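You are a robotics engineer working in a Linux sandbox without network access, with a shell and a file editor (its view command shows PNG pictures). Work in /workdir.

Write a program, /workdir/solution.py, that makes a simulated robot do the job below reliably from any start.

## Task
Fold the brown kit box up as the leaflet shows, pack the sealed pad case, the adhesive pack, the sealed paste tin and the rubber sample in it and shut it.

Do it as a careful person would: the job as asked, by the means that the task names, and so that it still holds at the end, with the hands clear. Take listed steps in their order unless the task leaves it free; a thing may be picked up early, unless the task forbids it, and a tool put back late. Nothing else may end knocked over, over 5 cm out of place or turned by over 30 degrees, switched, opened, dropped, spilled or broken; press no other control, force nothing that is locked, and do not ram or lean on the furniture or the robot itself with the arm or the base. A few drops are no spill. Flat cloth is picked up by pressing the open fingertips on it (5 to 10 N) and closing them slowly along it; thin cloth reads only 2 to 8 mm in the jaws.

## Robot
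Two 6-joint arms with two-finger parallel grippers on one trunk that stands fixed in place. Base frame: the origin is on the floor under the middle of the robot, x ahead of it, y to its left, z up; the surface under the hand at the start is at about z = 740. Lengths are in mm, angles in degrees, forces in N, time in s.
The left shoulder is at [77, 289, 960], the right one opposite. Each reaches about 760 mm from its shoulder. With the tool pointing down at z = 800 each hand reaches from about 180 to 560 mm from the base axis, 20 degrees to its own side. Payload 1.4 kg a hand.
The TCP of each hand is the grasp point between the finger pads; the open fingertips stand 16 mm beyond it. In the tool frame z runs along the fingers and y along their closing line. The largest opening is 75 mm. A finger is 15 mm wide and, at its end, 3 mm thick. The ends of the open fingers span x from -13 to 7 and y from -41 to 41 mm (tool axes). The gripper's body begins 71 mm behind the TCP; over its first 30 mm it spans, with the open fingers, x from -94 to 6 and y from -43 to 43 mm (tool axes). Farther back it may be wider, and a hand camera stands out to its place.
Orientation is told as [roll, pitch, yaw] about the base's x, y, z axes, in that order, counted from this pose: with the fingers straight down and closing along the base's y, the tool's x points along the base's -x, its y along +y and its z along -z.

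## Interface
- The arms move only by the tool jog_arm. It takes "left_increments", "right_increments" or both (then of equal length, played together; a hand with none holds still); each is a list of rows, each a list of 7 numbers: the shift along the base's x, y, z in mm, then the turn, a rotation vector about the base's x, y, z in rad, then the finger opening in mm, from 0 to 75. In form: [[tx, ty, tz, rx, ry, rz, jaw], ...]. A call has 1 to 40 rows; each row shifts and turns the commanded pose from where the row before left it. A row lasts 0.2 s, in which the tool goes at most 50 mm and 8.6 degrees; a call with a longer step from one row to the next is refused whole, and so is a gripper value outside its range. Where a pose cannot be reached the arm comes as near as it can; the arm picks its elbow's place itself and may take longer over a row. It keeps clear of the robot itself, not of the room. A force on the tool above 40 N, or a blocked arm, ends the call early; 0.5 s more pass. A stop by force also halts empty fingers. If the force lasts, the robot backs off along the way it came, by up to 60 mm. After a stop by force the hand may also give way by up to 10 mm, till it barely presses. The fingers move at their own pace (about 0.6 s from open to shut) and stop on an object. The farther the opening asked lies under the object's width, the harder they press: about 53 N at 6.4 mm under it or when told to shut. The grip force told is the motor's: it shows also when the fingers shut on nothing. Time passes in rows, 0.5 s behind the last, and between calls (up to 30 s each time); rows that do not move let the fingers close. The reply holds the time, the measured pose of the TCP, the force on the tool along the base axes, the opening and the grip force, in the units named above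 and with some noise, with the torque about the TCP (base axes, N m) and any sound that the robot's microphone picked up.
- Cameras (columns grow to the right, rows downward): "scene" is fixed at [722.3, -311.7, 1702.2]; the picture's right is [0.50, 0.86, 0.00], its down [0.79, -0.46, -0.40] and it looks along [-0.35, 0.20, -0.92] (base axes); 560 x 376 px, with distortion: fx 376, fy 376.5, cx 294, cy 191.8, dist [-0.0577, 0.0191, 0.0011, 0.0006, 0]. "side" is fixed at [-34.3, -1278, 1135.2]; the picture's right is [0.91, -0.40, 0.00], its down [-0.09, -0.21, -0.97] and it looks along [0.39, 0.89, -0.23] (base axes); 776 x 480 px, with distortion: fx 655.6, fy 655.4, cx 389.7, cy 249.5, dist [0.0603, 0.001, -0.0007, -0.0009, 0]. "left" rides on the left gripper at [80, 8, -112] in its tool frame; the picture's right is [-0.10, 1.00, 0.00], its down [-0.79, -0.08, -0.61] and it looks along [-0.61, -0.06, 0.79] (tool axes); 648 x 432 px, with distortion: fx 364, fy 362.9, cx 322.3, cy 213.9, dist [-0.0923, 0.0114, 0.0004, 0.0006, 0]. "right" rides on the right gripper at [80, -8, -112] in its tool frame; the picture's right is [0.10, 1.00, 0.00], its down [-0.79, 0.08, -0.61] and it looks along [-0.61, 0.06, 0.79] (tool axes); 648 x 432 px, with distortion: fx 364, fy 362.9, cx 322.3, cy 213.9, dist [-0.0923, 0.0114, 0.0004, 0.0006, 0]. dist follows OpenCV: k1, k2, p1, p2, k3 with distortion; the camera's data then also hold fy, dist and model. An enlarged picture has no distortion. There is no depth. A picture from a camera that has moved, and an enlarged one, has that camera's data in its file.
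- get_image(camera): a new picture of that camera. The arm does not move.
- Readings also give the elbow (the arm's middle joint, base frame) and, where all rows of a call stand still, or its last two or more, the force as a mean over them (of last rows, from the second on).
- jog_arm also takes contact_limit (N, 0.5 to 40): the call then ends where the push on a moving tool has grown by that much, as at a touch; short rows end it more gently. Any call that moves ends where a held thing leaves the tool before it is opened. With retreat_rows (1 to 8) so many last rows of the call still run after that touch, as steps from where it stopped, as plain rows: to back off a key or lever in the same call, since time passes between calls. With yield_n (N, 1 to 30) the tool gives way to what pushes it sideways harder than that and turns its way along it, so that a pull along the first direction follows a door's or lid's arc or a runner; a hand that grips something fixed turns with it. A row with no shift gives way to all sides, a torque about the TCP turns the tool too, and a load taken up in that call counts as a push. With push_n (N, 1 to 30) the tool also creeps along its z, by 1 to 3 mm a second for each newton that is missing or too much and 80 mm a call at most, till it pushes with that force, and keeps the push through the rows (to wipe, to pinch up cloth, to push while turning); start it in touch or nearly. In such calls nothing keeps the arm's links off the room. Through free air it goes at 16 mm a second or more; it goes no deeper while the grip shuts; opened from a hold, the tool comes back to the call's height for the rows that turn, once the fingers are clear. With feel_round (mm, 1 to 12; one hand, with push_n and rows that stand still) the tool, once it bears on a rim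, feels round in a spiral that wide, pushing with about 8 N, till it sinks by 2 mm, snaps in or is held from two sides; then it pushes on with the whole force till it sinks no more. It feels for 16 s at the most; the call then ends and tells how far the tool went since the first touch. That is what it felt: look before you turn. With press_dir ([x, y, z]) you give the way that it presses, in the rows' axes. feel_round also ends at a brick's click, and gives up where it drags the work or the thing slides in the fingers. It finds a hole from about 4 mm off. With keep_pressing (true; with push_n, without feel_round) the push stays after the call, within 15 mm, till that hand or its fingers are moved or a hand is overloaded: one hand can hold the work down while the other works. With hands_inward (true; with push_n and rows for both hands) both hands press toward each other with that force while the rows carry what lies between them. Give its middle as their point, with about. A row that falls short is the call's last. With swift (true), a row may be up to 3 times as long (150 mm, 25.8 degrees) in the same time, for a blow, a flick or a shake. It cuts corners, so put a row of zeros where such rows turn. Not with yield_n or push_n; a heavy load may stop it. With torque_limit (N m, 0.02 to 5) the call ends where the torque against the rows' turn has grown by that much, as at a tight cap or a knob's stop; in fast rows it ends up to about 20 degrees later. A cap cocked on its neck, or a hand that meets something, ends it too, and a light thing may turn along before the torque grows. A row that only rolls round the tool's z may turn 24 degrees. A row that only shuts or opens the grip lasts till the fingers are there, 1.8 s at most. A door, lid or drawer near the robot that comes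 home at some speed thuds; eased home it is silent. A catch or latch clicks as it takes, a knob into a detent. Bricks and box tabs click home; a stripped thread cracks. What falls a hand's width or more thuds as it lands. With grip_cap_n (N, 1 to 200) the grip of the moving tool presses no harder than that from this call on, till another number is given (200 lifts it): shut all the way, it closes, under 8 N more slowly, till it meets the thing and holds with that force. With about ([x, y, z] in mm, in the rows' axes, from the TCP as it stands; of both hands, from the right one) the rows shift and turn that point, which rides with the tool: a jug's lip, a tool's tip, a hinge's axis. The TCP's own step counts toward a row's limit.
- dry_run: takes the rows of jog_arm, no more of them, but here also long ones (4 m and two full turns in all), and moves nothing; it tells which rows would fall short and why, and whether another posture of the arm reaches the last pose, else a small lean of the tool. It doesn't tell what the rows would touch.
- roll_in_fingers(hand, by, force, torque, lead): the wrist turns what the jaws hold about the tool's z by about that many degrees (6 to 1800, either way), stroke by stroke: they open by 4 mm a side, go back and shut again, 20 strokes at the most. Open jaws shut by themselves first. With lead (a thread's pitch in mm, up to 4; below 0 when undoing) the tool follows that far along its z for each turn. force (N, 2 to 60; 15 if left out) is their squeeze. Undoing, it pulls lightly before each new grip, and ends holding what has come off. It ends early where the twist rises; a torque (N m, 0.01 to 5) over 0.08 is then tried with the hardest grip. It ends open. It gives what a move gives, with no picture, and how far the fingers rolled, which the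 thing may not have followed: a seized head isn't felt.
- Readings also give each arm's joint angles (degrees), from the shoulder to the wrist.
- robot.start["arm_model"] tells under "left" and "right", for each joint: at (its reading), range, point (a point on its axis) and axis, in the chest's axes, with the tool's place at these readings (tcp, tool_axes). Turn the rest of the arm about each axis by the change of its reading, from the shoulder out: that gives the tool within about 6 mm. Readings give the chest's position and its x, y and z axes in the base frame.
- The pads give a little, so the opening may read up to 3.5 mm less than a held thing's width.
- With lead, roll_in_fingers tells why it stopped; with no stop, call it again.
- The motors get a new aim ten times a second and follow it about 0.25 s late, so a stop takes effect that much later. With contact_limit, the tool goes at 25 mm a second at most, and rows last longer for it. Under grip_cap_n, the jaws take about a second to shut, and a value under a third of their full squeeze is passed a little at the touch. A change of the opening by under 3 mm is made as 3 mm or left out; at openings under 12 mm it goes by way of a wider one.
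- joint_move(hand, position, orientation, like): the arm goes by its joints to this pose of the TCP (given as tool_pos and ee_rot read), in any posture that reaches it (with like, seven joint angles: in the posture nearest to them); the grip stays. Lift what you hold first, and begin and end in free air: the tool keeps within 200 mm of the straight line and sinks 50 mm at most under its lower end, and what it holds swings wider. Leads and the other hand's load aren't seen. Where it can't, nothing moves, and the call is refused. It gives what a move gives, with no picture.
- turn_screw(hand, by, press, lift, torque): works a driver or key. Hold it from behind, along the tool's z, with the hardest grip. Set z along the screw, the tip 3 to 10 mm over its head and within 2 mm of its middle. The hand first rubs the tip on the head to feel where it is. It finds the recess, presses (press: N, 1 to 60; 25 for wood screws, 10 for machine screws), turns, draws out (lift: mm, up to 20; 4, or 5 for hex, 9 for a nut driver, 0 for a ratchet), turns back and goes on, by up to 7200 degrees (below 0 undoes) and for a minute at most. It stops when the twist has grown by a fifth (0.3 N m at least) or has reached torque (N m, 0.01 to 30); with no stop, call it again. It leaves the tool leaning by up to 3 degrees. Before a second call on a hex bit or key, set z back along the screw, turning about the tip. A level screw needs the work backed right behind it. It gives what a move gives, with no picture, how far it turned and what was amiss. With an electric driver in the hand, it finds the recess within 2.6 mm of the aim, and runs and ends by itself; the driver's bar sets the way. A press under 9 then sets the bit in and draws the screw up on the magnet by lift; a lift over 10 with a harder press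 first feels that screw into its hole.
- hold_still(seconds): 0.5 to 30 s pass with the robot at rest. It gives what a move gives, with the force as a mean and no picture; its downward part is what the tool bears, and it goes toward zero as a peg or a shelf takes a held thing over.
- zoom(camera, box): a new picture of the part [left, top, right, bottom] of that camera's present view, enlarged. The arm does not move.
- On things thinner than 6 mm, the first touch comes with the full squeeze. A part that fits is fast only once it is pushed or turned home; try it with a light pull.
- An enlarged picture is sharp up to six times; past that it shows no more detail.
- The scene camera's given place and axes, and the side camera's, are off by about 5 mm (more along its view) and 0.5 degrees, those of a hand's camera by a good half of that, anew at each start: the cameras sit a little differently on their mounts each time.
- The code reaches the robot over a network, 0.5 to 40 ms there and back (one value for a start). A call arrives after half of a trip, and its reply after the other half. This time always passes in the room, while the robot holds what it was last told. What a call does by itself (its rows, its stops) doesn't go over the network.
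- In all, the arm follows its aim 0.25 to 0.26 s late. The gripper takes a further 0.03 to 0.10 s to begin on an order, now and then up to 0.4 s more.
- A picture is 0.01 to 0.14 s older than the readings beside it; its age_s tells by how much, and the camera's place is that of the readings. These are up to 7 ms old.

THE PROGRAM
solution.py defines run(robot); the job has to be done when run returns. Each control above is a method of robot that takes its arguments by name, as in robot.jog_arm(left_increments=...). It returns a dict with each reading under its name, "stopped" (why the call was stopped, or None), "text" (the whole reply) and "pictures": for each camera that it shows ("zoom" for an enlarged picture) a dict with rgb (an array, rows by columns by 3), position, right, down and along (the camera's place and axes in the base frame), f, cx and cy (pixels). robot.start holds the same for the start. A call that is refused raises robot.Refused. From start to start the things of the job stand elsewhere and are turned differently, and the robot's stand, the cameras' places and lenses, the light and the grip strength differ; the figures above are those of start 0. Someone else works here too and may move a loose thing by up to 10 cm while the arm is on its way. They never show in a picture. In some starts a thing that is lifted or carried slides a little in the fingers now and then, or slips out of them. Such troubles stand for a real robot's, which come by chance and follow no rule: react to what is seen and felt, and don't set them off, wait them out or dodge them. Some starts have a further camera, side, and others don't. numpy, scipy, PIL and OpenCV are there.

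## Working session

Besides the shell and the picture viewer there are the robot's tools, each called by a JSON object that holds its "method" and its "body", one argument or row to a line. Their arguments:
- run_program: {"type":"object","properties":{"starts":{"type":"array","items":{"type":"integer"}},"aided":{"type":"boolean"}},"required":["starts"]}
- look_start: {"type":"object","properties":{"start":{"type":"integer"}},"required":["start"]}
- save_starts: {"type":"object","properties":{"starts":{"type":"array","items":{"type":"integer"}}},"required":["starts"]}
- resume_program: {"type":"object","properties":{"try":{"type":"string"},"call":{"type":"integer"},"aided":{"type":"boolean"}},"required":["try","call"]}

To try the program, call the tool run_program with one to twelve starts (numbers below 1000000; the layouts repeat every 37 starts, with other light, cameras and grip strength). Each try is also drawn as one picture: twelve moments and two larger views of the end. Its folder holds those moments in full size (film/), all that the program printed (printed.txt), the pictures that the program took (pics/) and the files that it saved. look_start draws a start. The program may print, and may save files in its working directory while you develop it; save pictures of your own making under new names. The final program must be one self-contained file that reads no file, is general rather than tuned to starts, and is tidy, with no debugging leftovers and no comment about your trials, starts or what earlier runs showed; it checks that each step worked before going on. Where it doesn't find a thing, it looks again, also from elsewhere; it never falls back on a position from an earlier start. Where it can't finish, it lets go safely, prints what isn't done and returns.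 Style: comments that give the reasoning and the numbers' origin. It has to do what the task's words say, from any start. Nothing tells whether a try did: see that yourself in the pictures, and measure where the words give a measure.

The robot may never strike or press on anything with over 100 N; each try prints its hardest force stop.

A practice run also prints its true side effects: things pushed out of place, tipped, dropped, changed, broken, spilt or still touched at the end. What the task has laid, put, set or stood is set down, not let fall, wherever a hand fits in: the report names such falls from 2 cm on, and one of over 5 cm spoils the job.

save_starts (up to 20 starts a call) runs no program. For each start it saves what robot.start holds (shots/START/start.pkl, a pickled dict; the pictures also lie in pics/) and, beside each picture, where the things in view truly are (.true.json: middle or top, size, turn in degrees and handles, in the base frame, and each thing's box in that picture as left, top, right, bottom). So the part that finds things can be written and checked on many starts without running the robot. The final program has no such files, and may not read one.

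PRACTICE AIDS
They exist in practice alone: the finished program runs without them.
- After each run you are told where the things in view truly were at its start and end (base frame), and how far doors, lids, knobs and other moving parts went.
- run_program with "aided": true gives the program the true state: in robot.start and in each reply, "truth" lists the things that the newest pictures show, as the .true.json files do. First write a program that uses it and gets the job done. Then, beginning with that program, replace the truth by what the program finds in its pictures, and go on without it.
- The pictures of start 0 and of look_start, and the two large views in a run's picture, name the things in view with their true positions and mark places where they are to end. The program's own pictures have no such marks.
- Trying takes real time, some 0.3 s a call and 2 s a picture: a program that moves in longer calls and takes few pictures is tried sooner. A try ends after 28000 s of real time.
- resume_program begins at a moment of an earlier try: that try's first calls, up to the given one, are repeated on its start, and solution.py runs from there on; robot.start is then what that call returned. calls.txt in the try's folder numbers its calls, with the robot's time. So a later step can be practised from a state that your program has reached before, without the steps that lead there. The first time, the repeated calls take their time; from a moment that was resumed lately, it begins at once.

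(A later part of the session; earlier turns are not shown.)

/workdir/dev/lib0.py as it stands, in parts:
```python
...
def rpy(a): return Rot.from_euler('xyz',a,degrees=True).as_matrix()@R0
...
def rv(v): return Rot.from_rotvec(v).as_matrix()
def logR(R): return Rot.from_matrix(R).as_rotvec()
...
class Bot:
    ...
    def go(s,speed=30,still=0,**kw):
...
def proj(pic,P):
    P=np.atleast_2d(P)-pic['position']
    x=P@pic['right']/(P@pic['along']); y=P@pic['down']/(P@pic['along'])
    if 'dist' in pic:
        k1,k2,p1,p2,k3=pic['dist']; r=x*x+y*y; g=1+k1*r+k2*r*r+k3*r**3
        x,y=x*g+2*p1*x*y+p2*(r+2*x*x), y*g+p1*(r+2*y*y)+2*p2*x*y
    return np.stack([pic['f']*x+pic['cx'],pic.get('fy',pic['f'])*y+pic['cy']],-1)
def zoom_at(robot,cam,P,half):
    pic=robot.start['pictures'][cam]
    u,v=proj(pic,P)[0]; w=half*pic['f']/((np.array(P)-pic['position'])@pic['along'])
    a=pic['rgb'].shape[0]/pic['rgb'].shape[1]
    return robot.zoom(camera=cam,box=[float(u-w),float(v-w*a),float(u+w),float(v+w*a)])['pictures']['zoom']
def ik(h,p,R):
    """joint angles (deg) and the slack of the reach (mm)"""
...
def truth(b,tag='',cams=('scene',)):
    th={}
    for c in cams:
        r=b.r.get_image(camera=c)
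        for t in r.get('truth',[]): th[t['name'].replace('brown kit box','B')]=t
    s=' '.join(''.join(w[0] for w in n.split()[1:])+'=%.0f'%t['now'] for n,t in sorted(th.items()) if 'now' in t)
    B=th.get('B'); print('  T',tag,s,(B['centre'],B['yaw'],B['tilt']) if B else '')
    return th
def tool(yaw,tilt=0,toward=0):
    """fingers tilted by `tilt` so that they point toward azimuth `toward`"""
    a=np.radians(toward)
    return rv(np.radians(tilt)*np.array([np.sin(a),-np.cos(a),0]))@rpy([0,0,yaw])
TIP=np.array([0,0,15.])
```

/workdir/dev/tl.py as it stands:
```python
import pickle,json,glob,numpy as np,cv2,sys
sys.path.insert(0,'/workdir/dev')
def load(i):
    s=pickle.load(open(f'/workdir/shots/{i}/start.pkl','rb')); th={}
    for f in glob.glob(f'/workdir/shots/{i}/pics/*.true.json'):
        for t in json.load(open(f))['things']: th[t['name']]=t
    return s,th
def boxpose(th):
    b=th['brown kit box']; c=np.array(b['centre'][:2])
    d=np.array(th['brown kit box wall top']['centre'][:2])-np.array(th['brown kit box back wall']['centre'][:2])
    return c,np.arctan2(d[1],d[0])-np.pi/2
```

{"method": "run_program", "body": {
  "starts": [3,12],
  "aided": true
}}

```text
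start 3: the program ran to its end; ended at 214 s after 167 calls; force stops 0; side effects: none; picture: runs/008_start3/film.png
truly, at the start (base frame, mm): brown kit box middle [410.0, -85.0, 741.0], turned 177.0 degrees; sealed pad case middle [373.0, 201.0, 749.0], turned -108.0 degrees; brown kit box inside top [410.0, -87.0, 743.0], turned 177.0 degrees; adhesive pack middle [505.0, 221.0, 750.0], turned -160.0 degrees; sealed paste tin middle [285.0, 125.0, 749.0], turned 11.0 degrees; rubber sample middle [611.0, 147.0, 749.0], turned 38.0 degrees; brown kit box right side middle [292.0, -78.0, 741.0], turned to 0.0 degrees (shut 90.0, open 0.0); brown kit box right back ear middle [286.0, -191.0, 741.0], turned to 0.0 degrees (shut 90.0, open 0.0); brown kit box right front ear middle [299.0, 34.0, 741.0], turned to -0.0 degrees (shut 90.0, open 0.0); brown kit box inner wall middle [420.0, 87.0, 741.0], turned to -0.0 degrees (shut 90.0, open 0.0); brown kit box back wall middle [403.0, -198.0, 741.0], turned to -0.0 degrees (shut 90.0, open 0.0); brown kit box wall top middle [418.0, 58.0, 741.0], turned to -0.0 degrees (shut 90.0, open 0.0); brown kit box front wall middle [417.0, 28.0, 741.0], turned to -0.0 degrees (shut 90.0, open 0.0); brown kit box right lid wing middle [289.0, -303.0, 741.0], turned to 0.0 degrees (shut 90.0, open 0.0); brown kit box lid middle [397.0, -306.0, 741.0], turned to 0.0 degrees (shut 90.0, open 0.0); brown kit box left side middle [528.0, -92.0, 741.0], turned to 0.0 degrees (shut 90.0, open 0.0)
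truly, at the end (base frame, mm): brown kit box middle [410.0, -85.0, 741.0], turned 177.0 degrees; sealed pad case middle [373.0, 201.0, 749.0], turned -108.0 degrees; brown kit box inside top [410.0, -87.0, 743.0], turned 177.0 degrees; adhesive pack middle [505.0, 221.0, 750.0], turned -160.0 degrees; sealed paste tin middle [285.0, 125.0, 749.0], turned 11.0 degrees; rubber sample middle [611.0, 147.0, 749.0], turned 38.0 degrees; brown kit box right side middle [292.0, -78.0, 741.0], turned to 0.0 degrees (shut 90.0, open 0.0); brown kit box right front ear middle [299.0, 34.0, 741.0], turned to -0.0 degrees (shut 90.0, open 0.0); brown kit box right back ear middle [286.0, -191.0, 741.0], turned to 0.0 degrees (shut 90.0, open 0.0); brown kit box front wall middle [417.0, 28.0, 741.0], turned to -0.0 degrees (shut 90.0, open 0.0); brown kit box wall top middle [418.0, 58.0, 741.0], turned to -0.0 degrees (shut 90.0, open 0.0); brown kit box back wall middle [403.0, -198.0, 741.0], turned to -0.0 degrees (shut 90.0, open 0.0); brown kit box right lid wing middle [289.0, -303.0, 741.0], turned to 0.0 degrees (shut 90.0, open 0.0); brown kit box inner wall middle [420.0, 87.0, 741.0], turned to -0.0 degrees (shut 90.0, open 0.0); brown kit box lid flap middle [391.0, -409.0, 741.0], turned to 0.0 degrees (shut 90.0, open 0.0); brown kit box lid middle [397.0, -306.0, 741.0], turned to 0.0 degrees (shut 90.0, open 0.0)
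truly, parts that move: brown kit box right side turns from 90 (shut) to 0 (open) degrees: 0 at the start, 0 to 0 on the way, 0 at the end; brown kit box right back ear turns from 90 (shut) to 0 (open) degrees: 0 at the start, 0 to 0 on the way, 0 at the end; brown kit box right front ear turns from 90 (shut) to 0 (open) degrees: -0 at the start, -0 to -0 on the way, -0 at the end; brown kit box inner wall turns from 90 (shut) to 0 (open) degrees: -0 at the start, -0 to -0 on the way, -0 at the end; brown kit box back wall turns from 90 (shut) to 0 (open) degrees: -0 at the start, -0 to -0 on the way, -0 at the end; brown kit box wall top turns from 90 (shut) to 0 (open) degrees: -0 at the start, -0 to -0 on the way, -0 at the end; brown kit box front wall turns from 90 (shut) to 0 (open) degrees: -0 at the start, -0 to -0 on the way, -0 at the end; brown kit box right lid wing turns from 90 (shut) to 0 (open) degrees: 0 at the start, 0 to 0 on the way, 0 at the end

start 12: the program ran to its end; ended at 201 s after 160 calls; force stops 0; side effects: none; picture: runs/008_start12/film.png
truly, at the start (base frame, mm): brown kit box middle [446.0, -69.0, 741.0], turned -176.0 degrees; sealed pad case middle [529.0, 179.0, 749.0], turned -23.0 degrees; brown kit box inside top [446.0, -71.0, 743.0], turned -176.0 degrees; adhesive pack middle [509.0, 275.0, 750.0], turned 19.0 degrees; sealed paste tin middle [419.0, 253.0, 749.0], turned -60.0 degrees; rubber sample middle [367.0, 172.0, 749.0], turned 27.0 degrees; brown kit box right side middle [328.0, -78.0, 741.0], turned to 0.0 degrees (shut 90.0, open 0.0); brown kit box right front ear middle [320.0, 34.0, 741.0], turned to -0.0 degrees (shut 90.0, open 0.0); brown kit box right back ear middle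 [337.0, -191.0, 741.0], turned to 0.0 degrees (shut 90.0, open 0.0); brown kit box inner wall middle [433.0, 103.0, 741.0], turned to -0.0 degrees (shut 90.0, open 0.0); brown kit box wall top middle [435.0, 73.0, 741.0], turned to -0.0 degrees (shut 90.0, open 0.0); brown kit box front wall middle [438.0, 43.0, 741.0], turned to -0.0 degrees (shut 90.0, open 0.0); brown kit box back wall middle [455.0, -182.0, 741.0], turned to -0.0 degrees (shut 90.0, open 0.0); brown kit box right lid wing middle [356.0, -302.0, 741.0], turned to 0.0 degrees (shut 90.0, open 0.0); brown kit box left front ear middle [555.0, 52.0, 741.0], turned to -0.0 degrees (shut 90.0, open 0.0); brown kit box left side middle [564.0, -61.0, 741.0], turned to 0.0 degrees (shut 90.0, open 0.0)
truly, at the end (base frame, mm): brown kit box middle [446.0, -69.0, 741.0], turned -176.0 degrees; sealed pad case middle [529.0, 179.0, 749.0], turned -23.0 degrees; brown kit box inside top [446.0, -71.0, 743.0], turned -176.0 degrees; adhesive pack middle [509.0, 275.0, 750.0], turned 19.0 degrees; sealed paste tin middle [419.0, 253.0, 749.0], turned -60.0 degrees; rubber sample middle [367.0, 172.0, 749.0], turned 27.0 degrees; brown kit box front wall middle [438.0, 43.0, 741.0], turned to -0.0 degrees (shut 90.0, open 0.0); brown kit box wall top middle [435.0, 73.0, 741.0], turned to -0.0 degrees (shut 90.0, open 0.0); brown kit box left front ear middle [555.0, 52.0, 741.0], turned to -0.0 degrees (shut 90.0, open 0.0); brown kit box inner wall middle [433.0, 103.0, 741.0], turned to -0.0 degrees (shut 90.0, open 0.0); brown kit box left side middle [564.0, -61.0, 741.0], turned to 0.0 degrees (shut 90.0, open 0.0); brown kit box right front ear middle [320.0, 34.0, 741.0], turned to -0.0 degrees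 (shut 90.0, open 0.0); brown kit box right side middle [328.0, -78.0, 741.0], turned to 0.0 degrees (shut 90.0, open 0.0); brown kit box back wall middle [455.0, -182.0, 741.0], turned to -0.0 degrees (shut 90.0, open 0.0); brown kit box right lid wing middle [356.0, -302.0, 741.0], turned to 0.0 degrees (shut 90.0, open 0.0); brown kit box left back ear middle [572.0, -173.0, 741.0], turned to 0.0 degrees (shut 90.0, open 0.0)
truly, parts that move: brown kit box right side turns from 90 (shut) to 0 (open) degrees: 0 at the start, 0 to 0 on the way, 0 at the end; brown kit box right front ear turns from 90 (shut) to 0 (open) degrees: -0 at the start, -0 to -0 on the way, -0 at the end; brown kit box right back ear turns from 90 (shut) to 0 (open) degrees: 0 at the start, 0 to 0 on the way, 0 at the end; brown kit box inner wall turns from 90 (shut) to 0 (open) degrees: -0 at the start, -0 to -0 on the way, -0 at the end; brown kit box wall top turns from 90 (shut) to 0 (open) degrees: -0 at the start, -0 to -0 on the way, -0 at the end; brown kit box front wall turns from 90 (shut) to 0 (open) degrees: -0 at the start, -0 to -0 on the way, -0 at the end; brown kit box back wall turns from 90 (shut) to 0 (open) degrees: -0 at the start, -0 to -0 on the way, -0 at the end; brown kit box right lid wing turns from 90 (shut) to 0 (open) degrees: 0 at the start, 0 to 0 on the way, 0 at the end
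```

```bash
cd /workdir
python3 - <<'E'
import sys; sys.path.insert(0,'/workdir/dev')
from tl import *; from lib0 import *
try:
    import matplotlib; print('mpl')
except Exception as e: print(e)
np.set_printoptions(precision=2)
def qm(h,r): return ik(h,r[h+'_tool_pos'],rpy(r[h+'_ee_rot']))[0]
W=200;Hh=130; img=np.full((4*Hh,6*W,3),255,np.uint8); row=0
for st in (3,12):
    log=pickle.load(open(f'runs/008_start{st}/o.pkl','rb'))
    for h in ('right','left'):
        L=[d for d in log if d['h']==h]
        qc=np.array([ik(h,d['cp'],d['cR'])[0] for d in L]); q=np.array([qm(h,d['r']) for d in L])
        e=(qc-q)[1:]; dq=np.diff(q,axis=0)
        print(st,h)
        for j in range(6):
            up=dq[:,j]>0.3; dn=dq[:,j]<-0.3
            print('  j',j+1,'up %.2f+-%.2f dn %.2f+-%.2f'%(e[up,j].mean(),e[up,j].std(),e[dn,j].mean(),e[dn,j].std()),end=';')
            cv2.line(img,(j*W,row*Hh+65),(j*W+W,row*Hh+65),(200,200,200)); cv2.line(img,(j*W+100,row*Hh),(j*W+100,row*Hh+Hh),(200,200,200))
            for a,b in zip(dq[:,j],e[:,j]): cv2.circle(img,(int(j*W+100+np.arcsinh(a)*20),int(row*Hh+65-b*25)),2,(0,0,0),-1)
        print(); row+=1
cv2.imwrite('/tmp/m.png',img)
E
```

```text
No module named 'matplotlib'
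3 right
  j 1 up 0.33+-0.18 dn -0.37+-0.12;  j 2 up 1.31+-0.23 dn -0.79+-0.83;  j 3 up 0.71+-0.48 dn -1.00+-0.51;  j 4 up 0.64+-0.37 dn -0.83+-0.28;  j 5 up 0.65+-0.48 dn -0.76+-0.28;  j 6 up 0.55+-0.23 dn -0.81+-0.27;
3 left
  j 1 up 0.12+-0.15 dn -0.32+-0.20;  j 2 up 1.10+-1.11 dn -1.20+-0.81;  j 3 up 0.48+-0.65 dn -1.16+-0.93;  j 4 up 0.44+-0.71 dn -0.71+-0.57;  j 5 up 0.38+-0.44 dn -0.72+-0.46;  j 6 up 0.55+-0.22 dn -0.75+-0.24;
12 right
  j 1 up 0.20+-0.16 dn -0.31+-0.12;  j 2 up 1.55+-0.39 dn -1.08+-0.62;  j 3 up 0.49+-0.40 dn -1.58+-0.52;  j 4 up 1.06+-0.37 dn -0.80+-0.31;  j 5 up 0.84+-0.24 dn -0.80+-0.22;  j 6 up 0.75+-0.33 dn -0.53+-0.26;
12 left
  j 1 up 0.39+-0.11 dn -0.20+-0.17;  j 2 up 1.16+-0.86 dn -1.20+-0.77;  j 3 up 0.50+-0.41 dn -1.36+-0.64;  j 4 up 0.69+-0.57 dn -0.61+-0.56;  j 5 up 0.87+-0.13 dn -0.70+-0.34;  j 6 up 0.36+-0.34 dn -0.93+-0.29;
```

View /tmp/m.png

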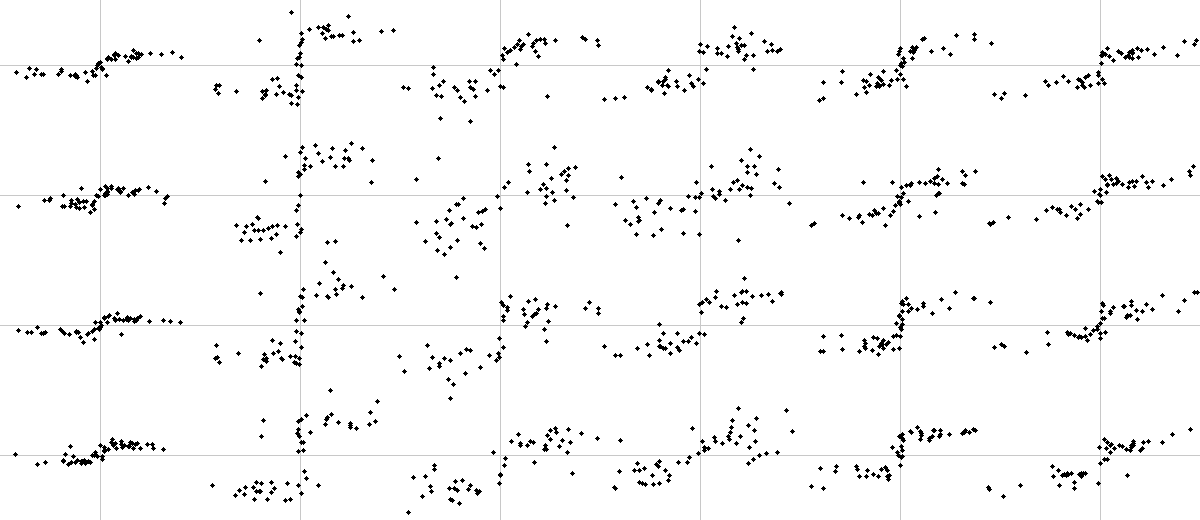

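```bash
cd /workdir
python3 - <<'E'
import sys; sys.path.insert(0,'/workdir/dev')
from tl import *; from lib0 import *
log=pickle.load(open(f'runs/008_start3/o.pkl','rb'))
L=[d for d in log if 'pic' in d]
s,th=load(3); c,a=boxpose(th)
ims=[]
for d in [L[i] for i in (0,6,12,30,36,44)]:
    im=d['pic']['rgb'].copy()
    U=np.array([[-91.5,-86.5],[91.5,-86.5],[91.5,86.5],[-91.5,86.5],[-91.5,-86.5]])
    U=np.concatenate([np.linspace(U[i],U[i+1],30) for i in range(4)])
    P=np.stack([c[0]+np.cos(a)*U[:,0]-np.sin(a)*U[:,1],c[1]+np.sin(a)*U[:,0]+np.cos(a)*U[:,1],0*U[:,0]+743],-1)
    for q in proj(d['pic'],P): cv2.circle(im,tuple(q.astype(int)),1,(255,0,0),-1)
    ims.append(cv2.resize(im,None,fx=0.8,fy=0.8,interpolation=cv2.INTER_AREA))
cv2.imwrite('/tmp/m.png',np.vstack([np.hstack(ims[:3]),np.hstack(ims[3:])])[...,::-1])
E
```

```text
(no output)
```

View /tmp/m.png

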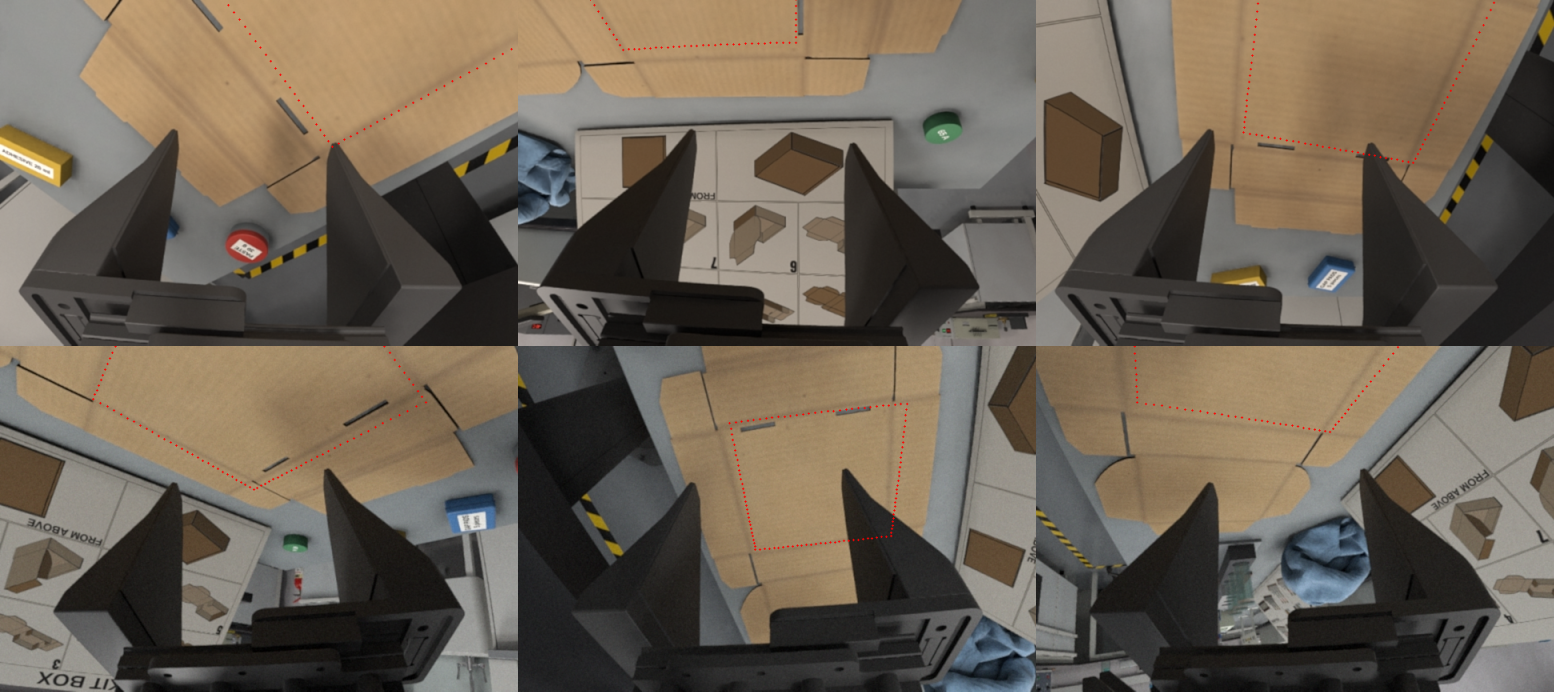

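```bash
cd /workdir; cat > dev/kin.py <<'E'
def fk(h,q,full=False):
    """TCP pose of the joint angles of ik(); with full also the joints' points and axes"""
    sg=1 if h=='left' else -1
    j1,j2,j3,j4,lat,j6=np.radians(q); az=-sg*j1
    up=np.array([0,0,1.]); e=np.array([np.cos(az),np.sin(az),0]); n=np.array([-e[1],e[0],0])
    d=lambda a:e*np.sin(a)+up*np.cos(a)
    S0=np.array([60,300.*sg,960]); S=S0+20*e; E=S+264*d(j2); P4=E+252.2*d(j2+j3-np.radians(13.77)); pit=j2+j3+j4
    W=P4+74*d(pit); z=d(pit)*np.cos(lat)+n*np.sin(lat); x0=d(pit+np.pi/2); y0=np.cross(z,x0)
    x=x0*np.cos(j6)+y0*np.sin(j6); R=np.stack([x,np.cross(z,x),z],1); p=W-R@[-44.,0,-166.4]
    if full: return p,R,np.array([S0,S,E,P4,W,W]),np.array([-sg*up,n,n,n,-x0,z])
    return p,R
def jac(h,q,pt=None):
    p,R,P,A=fk(h,q,True)
    return np.vstack([np.cross(A,(p if pt is None else pt)-P).T,A.T])
E
python3 - <<'E'
import sys; sys.path.insert(0,'/workdir/dev')
from tl import *; from lib0 import *
exec(open('dev/kin.py').read())
np.set_printoptions(precision=2)
q=np.array([20,40,70,50,20,30.]); p,R=fk('left',q); print(ik('left',p,R)[0])
J=jac('left',q)
for j in range(6):
    d=np.zeros(6); d[j]=0.01; p2,R2=fk('left',q+d); assert np.allclose(np.r_[p2-p,logR(R2@R.T)]/np.radians(0.01),J[:,j],atol=0.2),j
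def qm(h,r): return ik(h,r[h+'_tool_pos'],rpy(r[h+'_ee_rot']))[0]
for st in (3,12):
    log=pickle.load(open(f'runs/008_start{st}/o.pkl','rb'))
    for h in ('right','left'):
        L=[d for k,d in enumerate(log) if d['h']==h and not (k and np.linalg.norm(d['cp']-log[k-1]['cp'])>45)][1:]
        qc=np.array([ik(h,d['cp'],d['cR'])[0] for d in L]); q=np.array([qm(h,d['r']) for d in L])
        tau=np.array([jac(h,qq).T@np.r_[np.array(d['r'][h+'_contact_force'])/1000,d['r'][h+'_ft_torque']] for qq,d in zip(q,L)])
        e=np.radians(q-qc)
        print(st,h,' '.join('k%.0f c%.2f r%.2f|'%(*np.polyfit(e[:,j],tau[:,j],1),np.corrcoef(e[:,j],tau[:,j])[0,1]) for j in range(6)))
        r=np.array([d['r'][h+'_joint angles'] for d in L])[:,[0,1,3,4,5,6]]
        r[:,4]=(r[:,4]-90); r[:,5]*= -1 if h=='left' else 1
        print('    ik-vs-reading',np.abs(np.abs(r)-np.abs(q)).max(0), np.sign((r*q).sum(0)))
E
cat > dev/e4.py <<'E'
def run(robot):
    import pickle
    b=Bot(robot)
    B=[t for t in robot.start['truth'] if t['name']=='brown kit box'][0]
    c=np.array(B['centre']); c[2]=740; ya=B['yaw']+180 if B['yaw']<0 else B['yaw']-180
    Rb=rv([0,0,np.radians(ya)]); P=lambda u,v,z: c+Rb@[u,v,z]
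    b.go(left=([200,380,950],),right=([200,-420,950],))
    pickle.dump([zoom_at(robot,'scene',P(u,v,3),125) for u in (-75,75) for v in (120,-70,-260)],open('o.pkl','wb'))
E
cat dev/lib0.py dev/e4.py > solution.py
```

```text
[20. 40. 70. 50. 20. 30.]
3 right k33 c-0.08 r0.55| k-14 c0.06 r-0.40| k88 c-0.06 r0.91| k-49 c0.01 r-0.56| k-0 c0.02 r-0.02| k3 c-0.00 r0.16|
    ik-vs-reading [0.06 0.11 0.15 0.13 0.09 0.1 ] [ 1.  1.  1.  1. -1.  1.]
3 left k53 c-0.09 r0.44| k-23 c0.24 r-0.73| k78 c-0.52 r0.84| k-62 c0.11 r-0.61| k1 c-0.01 r0.04| k6 c-0.01 r0.24|
    ik-vs-reading [0.09 0.13 0.2  0.21 0.1  0.1 ] [1. 1. 1. 1. 1. 1.]
12 right k28 c-0.02 r0.40| k-18 c0.14 r-0.46| k77 c-0.47 r0.87| k-48 c-0.20 r-0.62| k1 c0.04 r0.11| k3 c0.02 r0.15|
    ik-vs-reading [0.06 0.18 0.27 0.18 0.11 0.11] [ 1.  1.  1.  1. -1.  1.]
12 left k49 c0.10 r0.52| k-27 c0.32 r-0.72| k94 c-0.51 r0.89| k-73 c-0.03 r-0.67| k0 c-0.00 r0.00| k1 c-0.00 r0.07|
    ik-vs-reading [0.06 0.16 0.21 0.15 0.09 0.09] [1. 1. 1. 1. 1. 1.]
```

{"method": "run_program", "body": {
  "starts": [3],
  "aided": true
}}

```text
start 3: the program ran to its end; ended at 3 s after 7 calls; force stops 0; side effects: none; picture: runs/009_start3/film.png
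truly, at the start (base frame, mm): brown kit box middle [410.0, -85.0, 741.0], turned 177.0 degrees; sealed pad case middle [373.0, 201.0, 749.0], turned -108.0 degrees; brown kit box inside top [410.0, -87.0, 743.0], turned 177.0 degrees; adhesive pack middle [505.0, 221.0, 750.0], turned -160.0 degrees; sealed paste tin middle [285.0, 125.0, 749.0], turned 11.0 degrees; rubber sample middle [611.0, 147.0, 749.0], turned 38.0 degrees; brown kit box right side middle [292.0, -78.0, 741.0], turned to 0.0 degrees (shut 90.0, open 0.0); brown kit box right back ear middle [286.0, -191.0, 741.0], turned to 0.0 degrees (shut 90.0, open 0.0); brown kit box right front ear middle [299.0, 34.0, 741.0], turned to -0.0 degrees (shut 90.0, open 0.0); brown kit box inner wall middle [420.0, 87.0, 741.0], turned to -0.0 degrees (shut 90.0, open 0.0); brown kit box back wall middle [403.0, -198.0, 741.0], turned to -0.0 degrees (shut 90.0, open 0.0); brown kit box wall top middle [418.0, 58.0, 741.0], turned to -0.0 degrees (shut 90.0, open 0.0); brown kit box front wall middle [417.0, 28.0, 741.0], turned to -0.0 degrees (shut 90.0, open 0.0); brown kit box right lid wing middle [289.0, -303.0, 741.0], turned to 0.0 degrees (shut 90.0, open 0.0); brown kit box lid middle [397.0, -306.0, 741.0], turned to 0.0 degrees (shut 90.0, open 0.0); brown kit box left side middle [528.0, -92.0, 741.0], turned to 0.0 degrees (shut 90.0, open 0.0)
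truly, at the end (base frame, mm): brown kit box middle [410.0, -85.0, 741.0], turned 177.0 degrees; sealed pad case middle [373.0, 201.0, 749.0], turned -108.0 degrees; brown kit box inside top [410.0, -87.0, 743.0], turned 177.0 degrees; adhesive pack middle [505.0, 221.0, 750.0], turned -160.0 degrees; sealed paste tin middle [285.0, 125.0, 749.0], turned 11.0 degrees; rubber sample middle [611.0, 147.0, 749.0], turned 38.0 degrees; brown kit box right lid wing middle [289.0, -303.0, 741.0], turned to 0.0 degrees (shut 90.0, open 0.0); bored stopper middle [380.0, -518.0, 762.0], turned -90.0 degrees; brown kit box lid flap middle [391.0, -409.0, 741.0], turned to 0.0 degrees (shut 90.0, open 0.0); brown kit box lid middle [397.0, -306.0, 741.0], turned to 0.0 degrees (shut 90.0, open 0.0); brown kit box right back ear middle [286.0, -191.0, 741.0], turned to 0.0 degrees (shut 90.0, open 0.0); bored stopper middle [380.0, -588.0, 762.0], turned -90.0 degrees; ageing tube middle [465.0, -518.0, 803.0], turned -90.0 degrees; ageing tube middle [465.0, -588.0, 803.0], turned -90.0 degrees; tube board middle [420.0, -588.0, 759.0], turned -90.0 degrees; bored stopper middle [380.0, -658.0, 762.0], turned -90.0 degrees
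truly, parts that move: brown kit box right side turns from 90 (shut) to 0 (open) degrees: 0 at the start, 0 to 0 on the way, 0 at the end; brown kit box right back ear turns from 90 (shut) to 0 (open) degrees: 0 at the start, 0 to 0 on the way, 0 at the end; brown kit box right front ear turns from 90 (shut) to 0 (open) degrees: -0 at the start, -0 to -0 on the way, -0 at the end; brown kit box inner wall turns from 90 (shut) to 0 (open) degrees: -0 at the start, -0 to -0 on the way, -0 at the end; brown kit box back wall turns from 90 (shut) to 0 (open) degrees: -0 at the start, -0 to -0 on the way, -0 at the end; brown kit box wall top turns from 90 (shut) to 0 (open) degrees: -0 at the start, -0 to -0 on the way, -0 at the end; brown kit box front wall turns from 90 (shut) to 0 (open) degrees: -0 at the start, -0 to -0 on the way, -0 at the end; brown kit box right lid wing turns from 90 (shut) to 0 (open) degrees: 0 at the start, 0 to 0 on the way, 0 at the end
```

```bash
cd /workdir; python3 - <<'E'
import sys; sys.path.insert(0,'/workdir/dev')
from tl import *; from lib0 import *
from scipy.optimize import least_squares
exec(open('dev/kin.py').read())
np.set_printoptions(precision=2)
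def qm(h,r): return ik(h,r[h+'_tool_pos'],rpy(r[h+'_ee_rot']))[0]
for st in (3,12):
    log=pickle.load(open(f'runs/008_start{st}/o.pkl','rb'))
    for h in ('right',):
        L=[d for k,d in enumerate(log) if d['h']==h and not (k and np.linalg.norm(d['cp']-log[k-1]['cp'])>45)][1:]
        qc=np.array([ik(h,d['cp'],d['cR'])[0] for d in L]); q=np.array([qm(h,d['r']) for d in L]); e=np.radians(q-qc)
        Wr=np.array([np.r_[d['r'][h+'_contact_force'],d['r'][h+'_ft_torque']] for d in L])
        Js=[jac(h,qq)*np.array([.001]*3+[1]*3)[:,None] for qq in q]
        def m(x):
            return np.array([np.linalg.solve(J@J.T+np.diag([x[6]**2]*3+[x[7]**2]*3),J@(x[:6]*ee+x[8:14])) for J,ee in zip(Js,e)])
        r=least_squares(lambda x:((m(x)-Wr)*[1,1,1,15,15,15]).ravel(),[80,80,80,10,10,10,.05,.05,0,0,0,0,0,0],loss='soft_l1')
        print(st,r.x,(m(r.x)-Wr).std(0),Wr.std(0))
Z=pickle.load(open('runs/009_start3/o.pkl','rb'))
s,th=load(3); c,a=boxpose(th)
k=2.6
us=np.arange(165,-165,-1/k); vs=np.arange(220,-370,-1/k); V,U=np.meshgrid(vs,us)
P=np.stack([c[0]+np.cos(a)*U-np.sin(a)*V,c[1]+np.sin(a)*U+np.cos(a)*V,0*U+743],-1).reshape(-1,3)
acc=0;w=0
for z in Z:
    q=proj(z,P).reshape(*U.shape,2).astype(np.float32); hh,ww=z['rgb'].shape[:2]
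    wt=np.clip(np.minimum(np.minimum(q[...,0],ww-1-q[...,0]),np.minimum(q[...,1],hh-1-q[...,1])),0,None)[...,None]**2
    acc=acc+wt*cv2.remap(z['rgb'],q[...,0],q[...,1],cv2.INTER_CUBIC); w=w+wt
im=(acc/(w+1e-6)).astype(np.uint8); np.save('/tmp/ortho.npy',im)
im=np.clip((im-60.)*1.6,0,255).astype(np.uint8)
for u in range(-150,151,50):
    for v in range(-350,201,50):
        p=(int((220-v)*k),int((165-u)*k)); cv2.circle(im,p,2,(0,0,255),-1)
        if u==0 or v==0: cv2.putText(im,f'{u},{v}',p,0,0.4,(0,0,255),1)
cv2.imwrite('/tmp/m.png',im[...,::-1])
E
```

```text
3 [ 46.89  25.9  168.89  32.64  34.34  47.77  -0.06   4.29  -0.18   0.07  -0.05   0.03   0.33  -0.25] [1.57 1.24 0.97 0.04 0.04 0.03] [3.76 3.   1.45 0.05 0.04 0.04]
12 [ 43.67  24.12 166.44  23.77  43.32  53.9    0.13   3.3   -0.07   0.09  -1.01   0.01   0.11   0.05] [2.18 1.67 0.84 0.04 0.03 0.03] [4.13 3.04 1.6  0.07 0.05 0.04]
```

View /tmp/m.png

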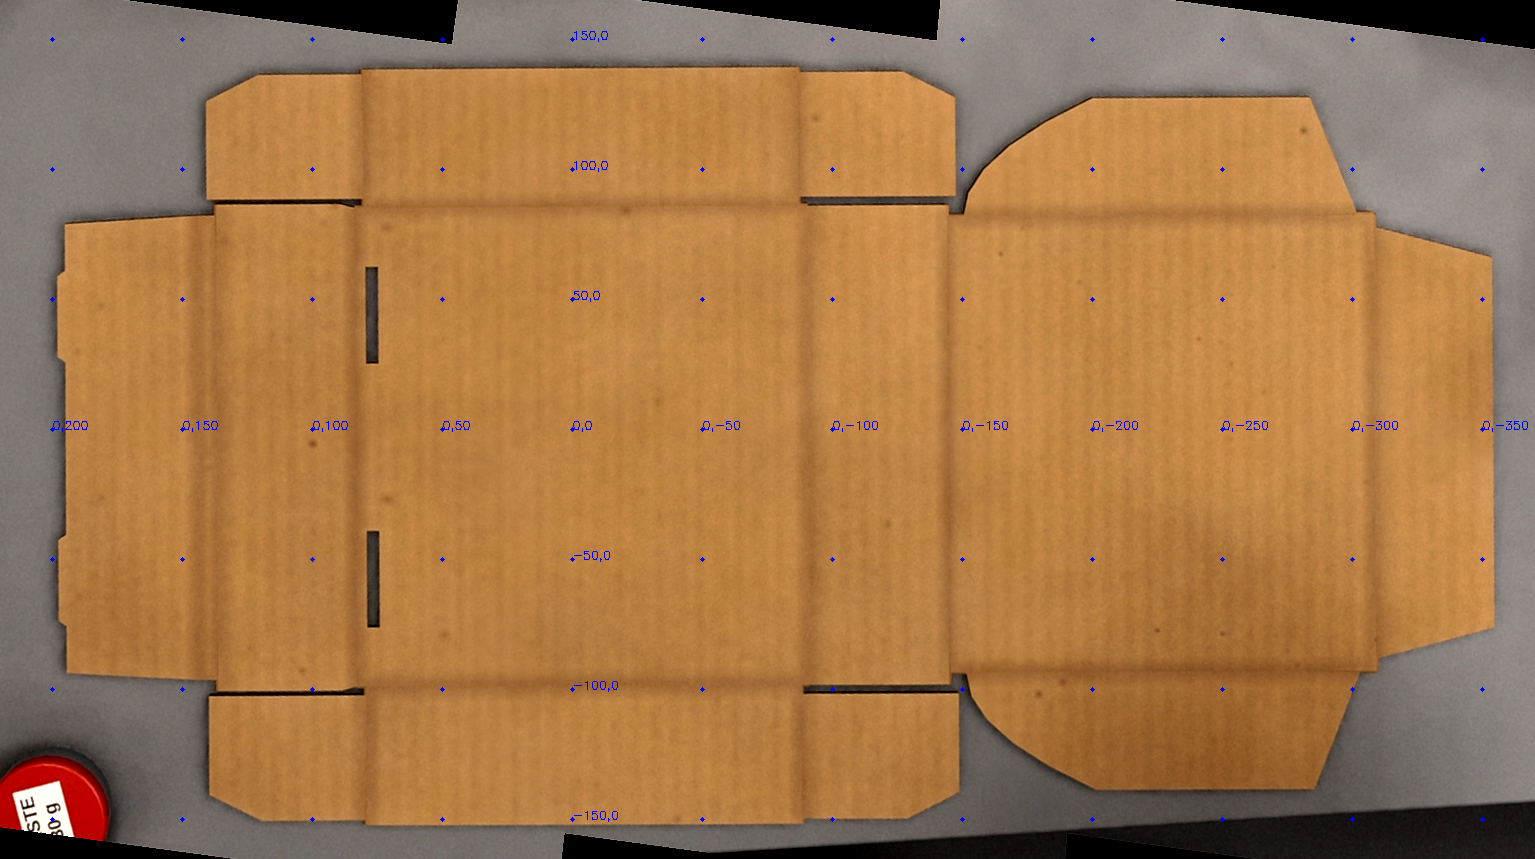

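```bash
cd /workdir
cat > dev/ctl.py <<'E'
KP=np.array([80,80,80,10,10,10.])
F_UP=np.array([.28,1.3,.6,.7,.72,.58]); F_DN=np.array([.3,1.2,1.2,.72,.72,.72])
def lerp(a,b,n):
    """n waypoints (p,R,F,jaw) from a (left out) to b"""
    w=logR(b[1]@a[1].T)
    return [(a[0]+(b[0]-a[0])*t,rv(w*t)@a[1],a[2]+(b[2]-a[2])*t,b[3]) for t in np.arange(1,n+1)/n]
class Arm:
    def __init__(s,h,r):
        s.h=h; s.read(r); s.resync(); s.jaw=75.; s.way=(*s.tip(),np.zeros(3),75.); s.fr=np.zeros(6); s.qd=s.q.copy()
        s.dR=np.eye(3); s.dp=np.zeros(3)
    def read(s,r):
        s.p=np.array(r[s.h+'_tool_pos'],float); s.R=rpy(r[s.h+'_ee_rot']); s.q=ik(s.h,s.p,s.R)[0]
        s.F=np.array(r[s.h+'_contact_force'],float); s.gap=r[s.h+'_finger_gap']
    def resync(s): s.cp,s.cR,s.qc=s.p.copy(),s.R.copy(),s.q.copy(); s.fr=np.zeros(6); s.qd=s.q.copy()
    def tip(s): return s.p+s.R@TIP,s.R
    def q_of(s,p,R): return ik(s.h,p-R@TIP,R)[0]
    def row(s,qc,jaw):
        p,R=fk(s.h,qc); d=p-s.cp; w=logR(R@s.cR.T)
        k=max(1,np.linalg.norm(d)/49,np.degrees(np.linalg.norm(w))/8.5); d/=k; w/=k
        s.cp=s.cp+d; s.cR=rv(w)@s.cR; s.qc=qc; s.jaw=jaw
        return [*map(float,d),*map(float,w),float(jaw)]
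    def rows(s,ways):
        out=[]
        for p,R,F,jaw in ways:
            q=s.q_of(p,R); d=q-s.qd
            s.fr=np.clip(s.fr+8*d,-F_DN,F_UP); s.qd=q
            s.ff=np.degrees(jac(s.h,q,p)[:3].T@F/1000/KP)
            out.append(s.row(q+s.fr+s.ff,jaw)); s.way=(p,R,F,jaw)
        return out
    def push(s):
        """force that the tip exerts, from the joints' lag (friction included)"""
        J=jac(s.h,s.q,s.tip()[0])[:3]/1000; w=1/np.array([.45,1.8,1.3,.14,.14,.14])
        return np.linalg.lstsq(J.T*w[:,None],np.radians(s.qc-s.q)*KP*w,rcond=None)[0]
class Rig:
    def __init__(s,robot):
        s.r=robot; s.last=robot.start; s.a={h:Arm(h,robot.start) for h in H}
    def send(s,rows,**kw):
        n=max(map(len,rows.values()))
        for i in range(0,n,40):
            s.last=s.r.jog_arm(**{h+'_increments':r[i:i+40] for h,r in rows.items()},**kw)
            for a in s.a.values(): a.read(s.last)
            bad=False
            for k in s.last:
                if 'reach' in k: print('   SHORT',k[:5],s.last[k]); s.a[k.split()[0]].resync(); bad=True
                if 'sound' in k or 'hear' in k or 'micro' in k: print('   SOUND',s.last[k])
            if s.last['stopped']:
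                print('   STOP',s.last['stopped']); bad=True
                for h in rows: s.a[h].resync()
            if bad: return False
        return True
    def go(s,speed=25,still=1,n=1,**kw):
        """each hand: dict or list of dicts with p,R,F,jaw (kept if left out)"""
        tg={h:kw.pop(h) for h in H if h in kw}; tg={h:t if isinstance(t,list) else [t] for h,t in tg.items()}
        rows={h:[] for h in tg}
        for i in range(max(map(len,tg.values()))):
            seg={}; m=n
            for h,t in tg.items():
                a=s.a[h].way; d=t[i] if i<len(t) else {}
                b=(np.array(d.get('p',a[0]),float),d.get('R',a[1]),np.array(d.get('F',a[2]),float),d.get('jaw',a[3])); seg[h]=(a,b)
                m=max(m,int(np.ceil(max(np.linalg.norm(b[0]-a[0])/speed,np.degrees(np.linalg.norm(logR(b[1]@a[1].T)))/6,np.linalg.norm(b[2]-a[2])/2.5))))
            for h,(a,b) in seg.items(): rows[h]+=s.a[h].rows(lerp(a,b,m))
        for h in rows: rows[h]+=[[0.]*6+[float(s.a[h].jaw)]]*still
        return s.send(rows,**kw)
    def settle(s,*hs,tol=0.8,tries=4):
        for _ in range(tries):
            rows={}
            for h in hs:
                a=s.a[h]
                if np.linalg.norm(a.tip()[0]-a.way[0])<tol: continue
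                e=a.qd-a.q; lag=a.qc-a.q; lim=np.where(e>0,F_UP,-F_DN)
                # a joint that already pulls the right way only needs the rest added; one that doesn't must cross its play
                new=np.where(lag*np.sign(e)>0.6*np.abs(lim),a.qc+e,a.qd+0.85*lim)
                new=np.where(np.abs(e)>0.06,new,a.qc); a.fr=new-a.qd
                rows[h]=[a.row(new,a.jaw),[0.]*6+[float(a.jaw)]]
            if not rows: break
            s.send(rows)
    def rep(s,h,tag=''):
        a=s.a[h]; print(tag,h[0],'t',s.last['time_s'],'tip',a.tip()[0],'err',a.tip()[0]-a.way[0],'lag',a.qc-a.q,'F',a.F,'push',a.push(),'gap',a.gap)
E
cat > dev/e5.py <<'E'
def run(robot):
    b=Rig(robot)
    B=[t for t in robot.start['truth'] if t['name']=='brown kit box'][0]
    c=np.array(B['centre']); c[2]=740; ya=B['yaw']+180 if B['yaw']<0 else B['yaw']-180
    Rb=rv([0,0,np.radians(ya)]); P=lambda u,v,z: c+Rb@[u,v,z]; V=lambda *x:Rb@x
    RL=tool(-45,25,-50); RR=tool(ya-88)
    b.go(right=[dict(p=P(60,-60,120),R=RR,jaw=0),dict(p=P(165,-20,70)),dict(p=P(168,-20,15))],left=[{},dict(p=P(-30,70,60),R=RL,jaw=0),dict(p=P(-30,70,15))])
    b.rep('left'); b.rep('right')
    for i in range(3): b.settle('left','right',tries=1); b.rep('left'); b.rep('right')
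    b.go(left=dict(p=P(-30,70,3)),right=dict(p=P(168,-20,0)),speed=4); b.rep('left'); b.rep('right')
    b.go(left=dict(F=[0,0,-15]),right=dict(F=[0,0,-3])); b.rep('left'); b.rep('right')
    b.go(right=dict(jaw=60),still=4); b.rep('right','open');truth(b);zoom_at(robot,'side',P(145,-20,20),100)
    z0=b.a['right'].tip()[0][2]-740
    b.go(right=dict(p=P(176,-20,z0),F=V(-4,0,-1.5)),still=1); b.rep('right','push');truth(b);zoom_at(robot,'side',P(145,-20,20),100)
    for a in (10,20,30,50,70,90):
        t=np.radians(a)
        b.go(right=dict(p=P(91.5+53*np.cos(t)+32,-20,z0+53*np.sin(t)*(1-a/400)),F=V(-4*np.cos(t),0,0)),speed=4); b.rep('right',a)
        truth(b,a); zoom_at(robot,'side',P(145,-20,20),100)
    b.go(right=dict(p=P(180,-20,70),F=[0,0,0]),speed=20);truth(b,'rel')
    robot.hold_still(seconds=10);truth(b,'later')
E
cat dev/lib0.py dev/kin.py dev/ctl.py dev/e5.py > solution.py
```

```text
(no output)
```

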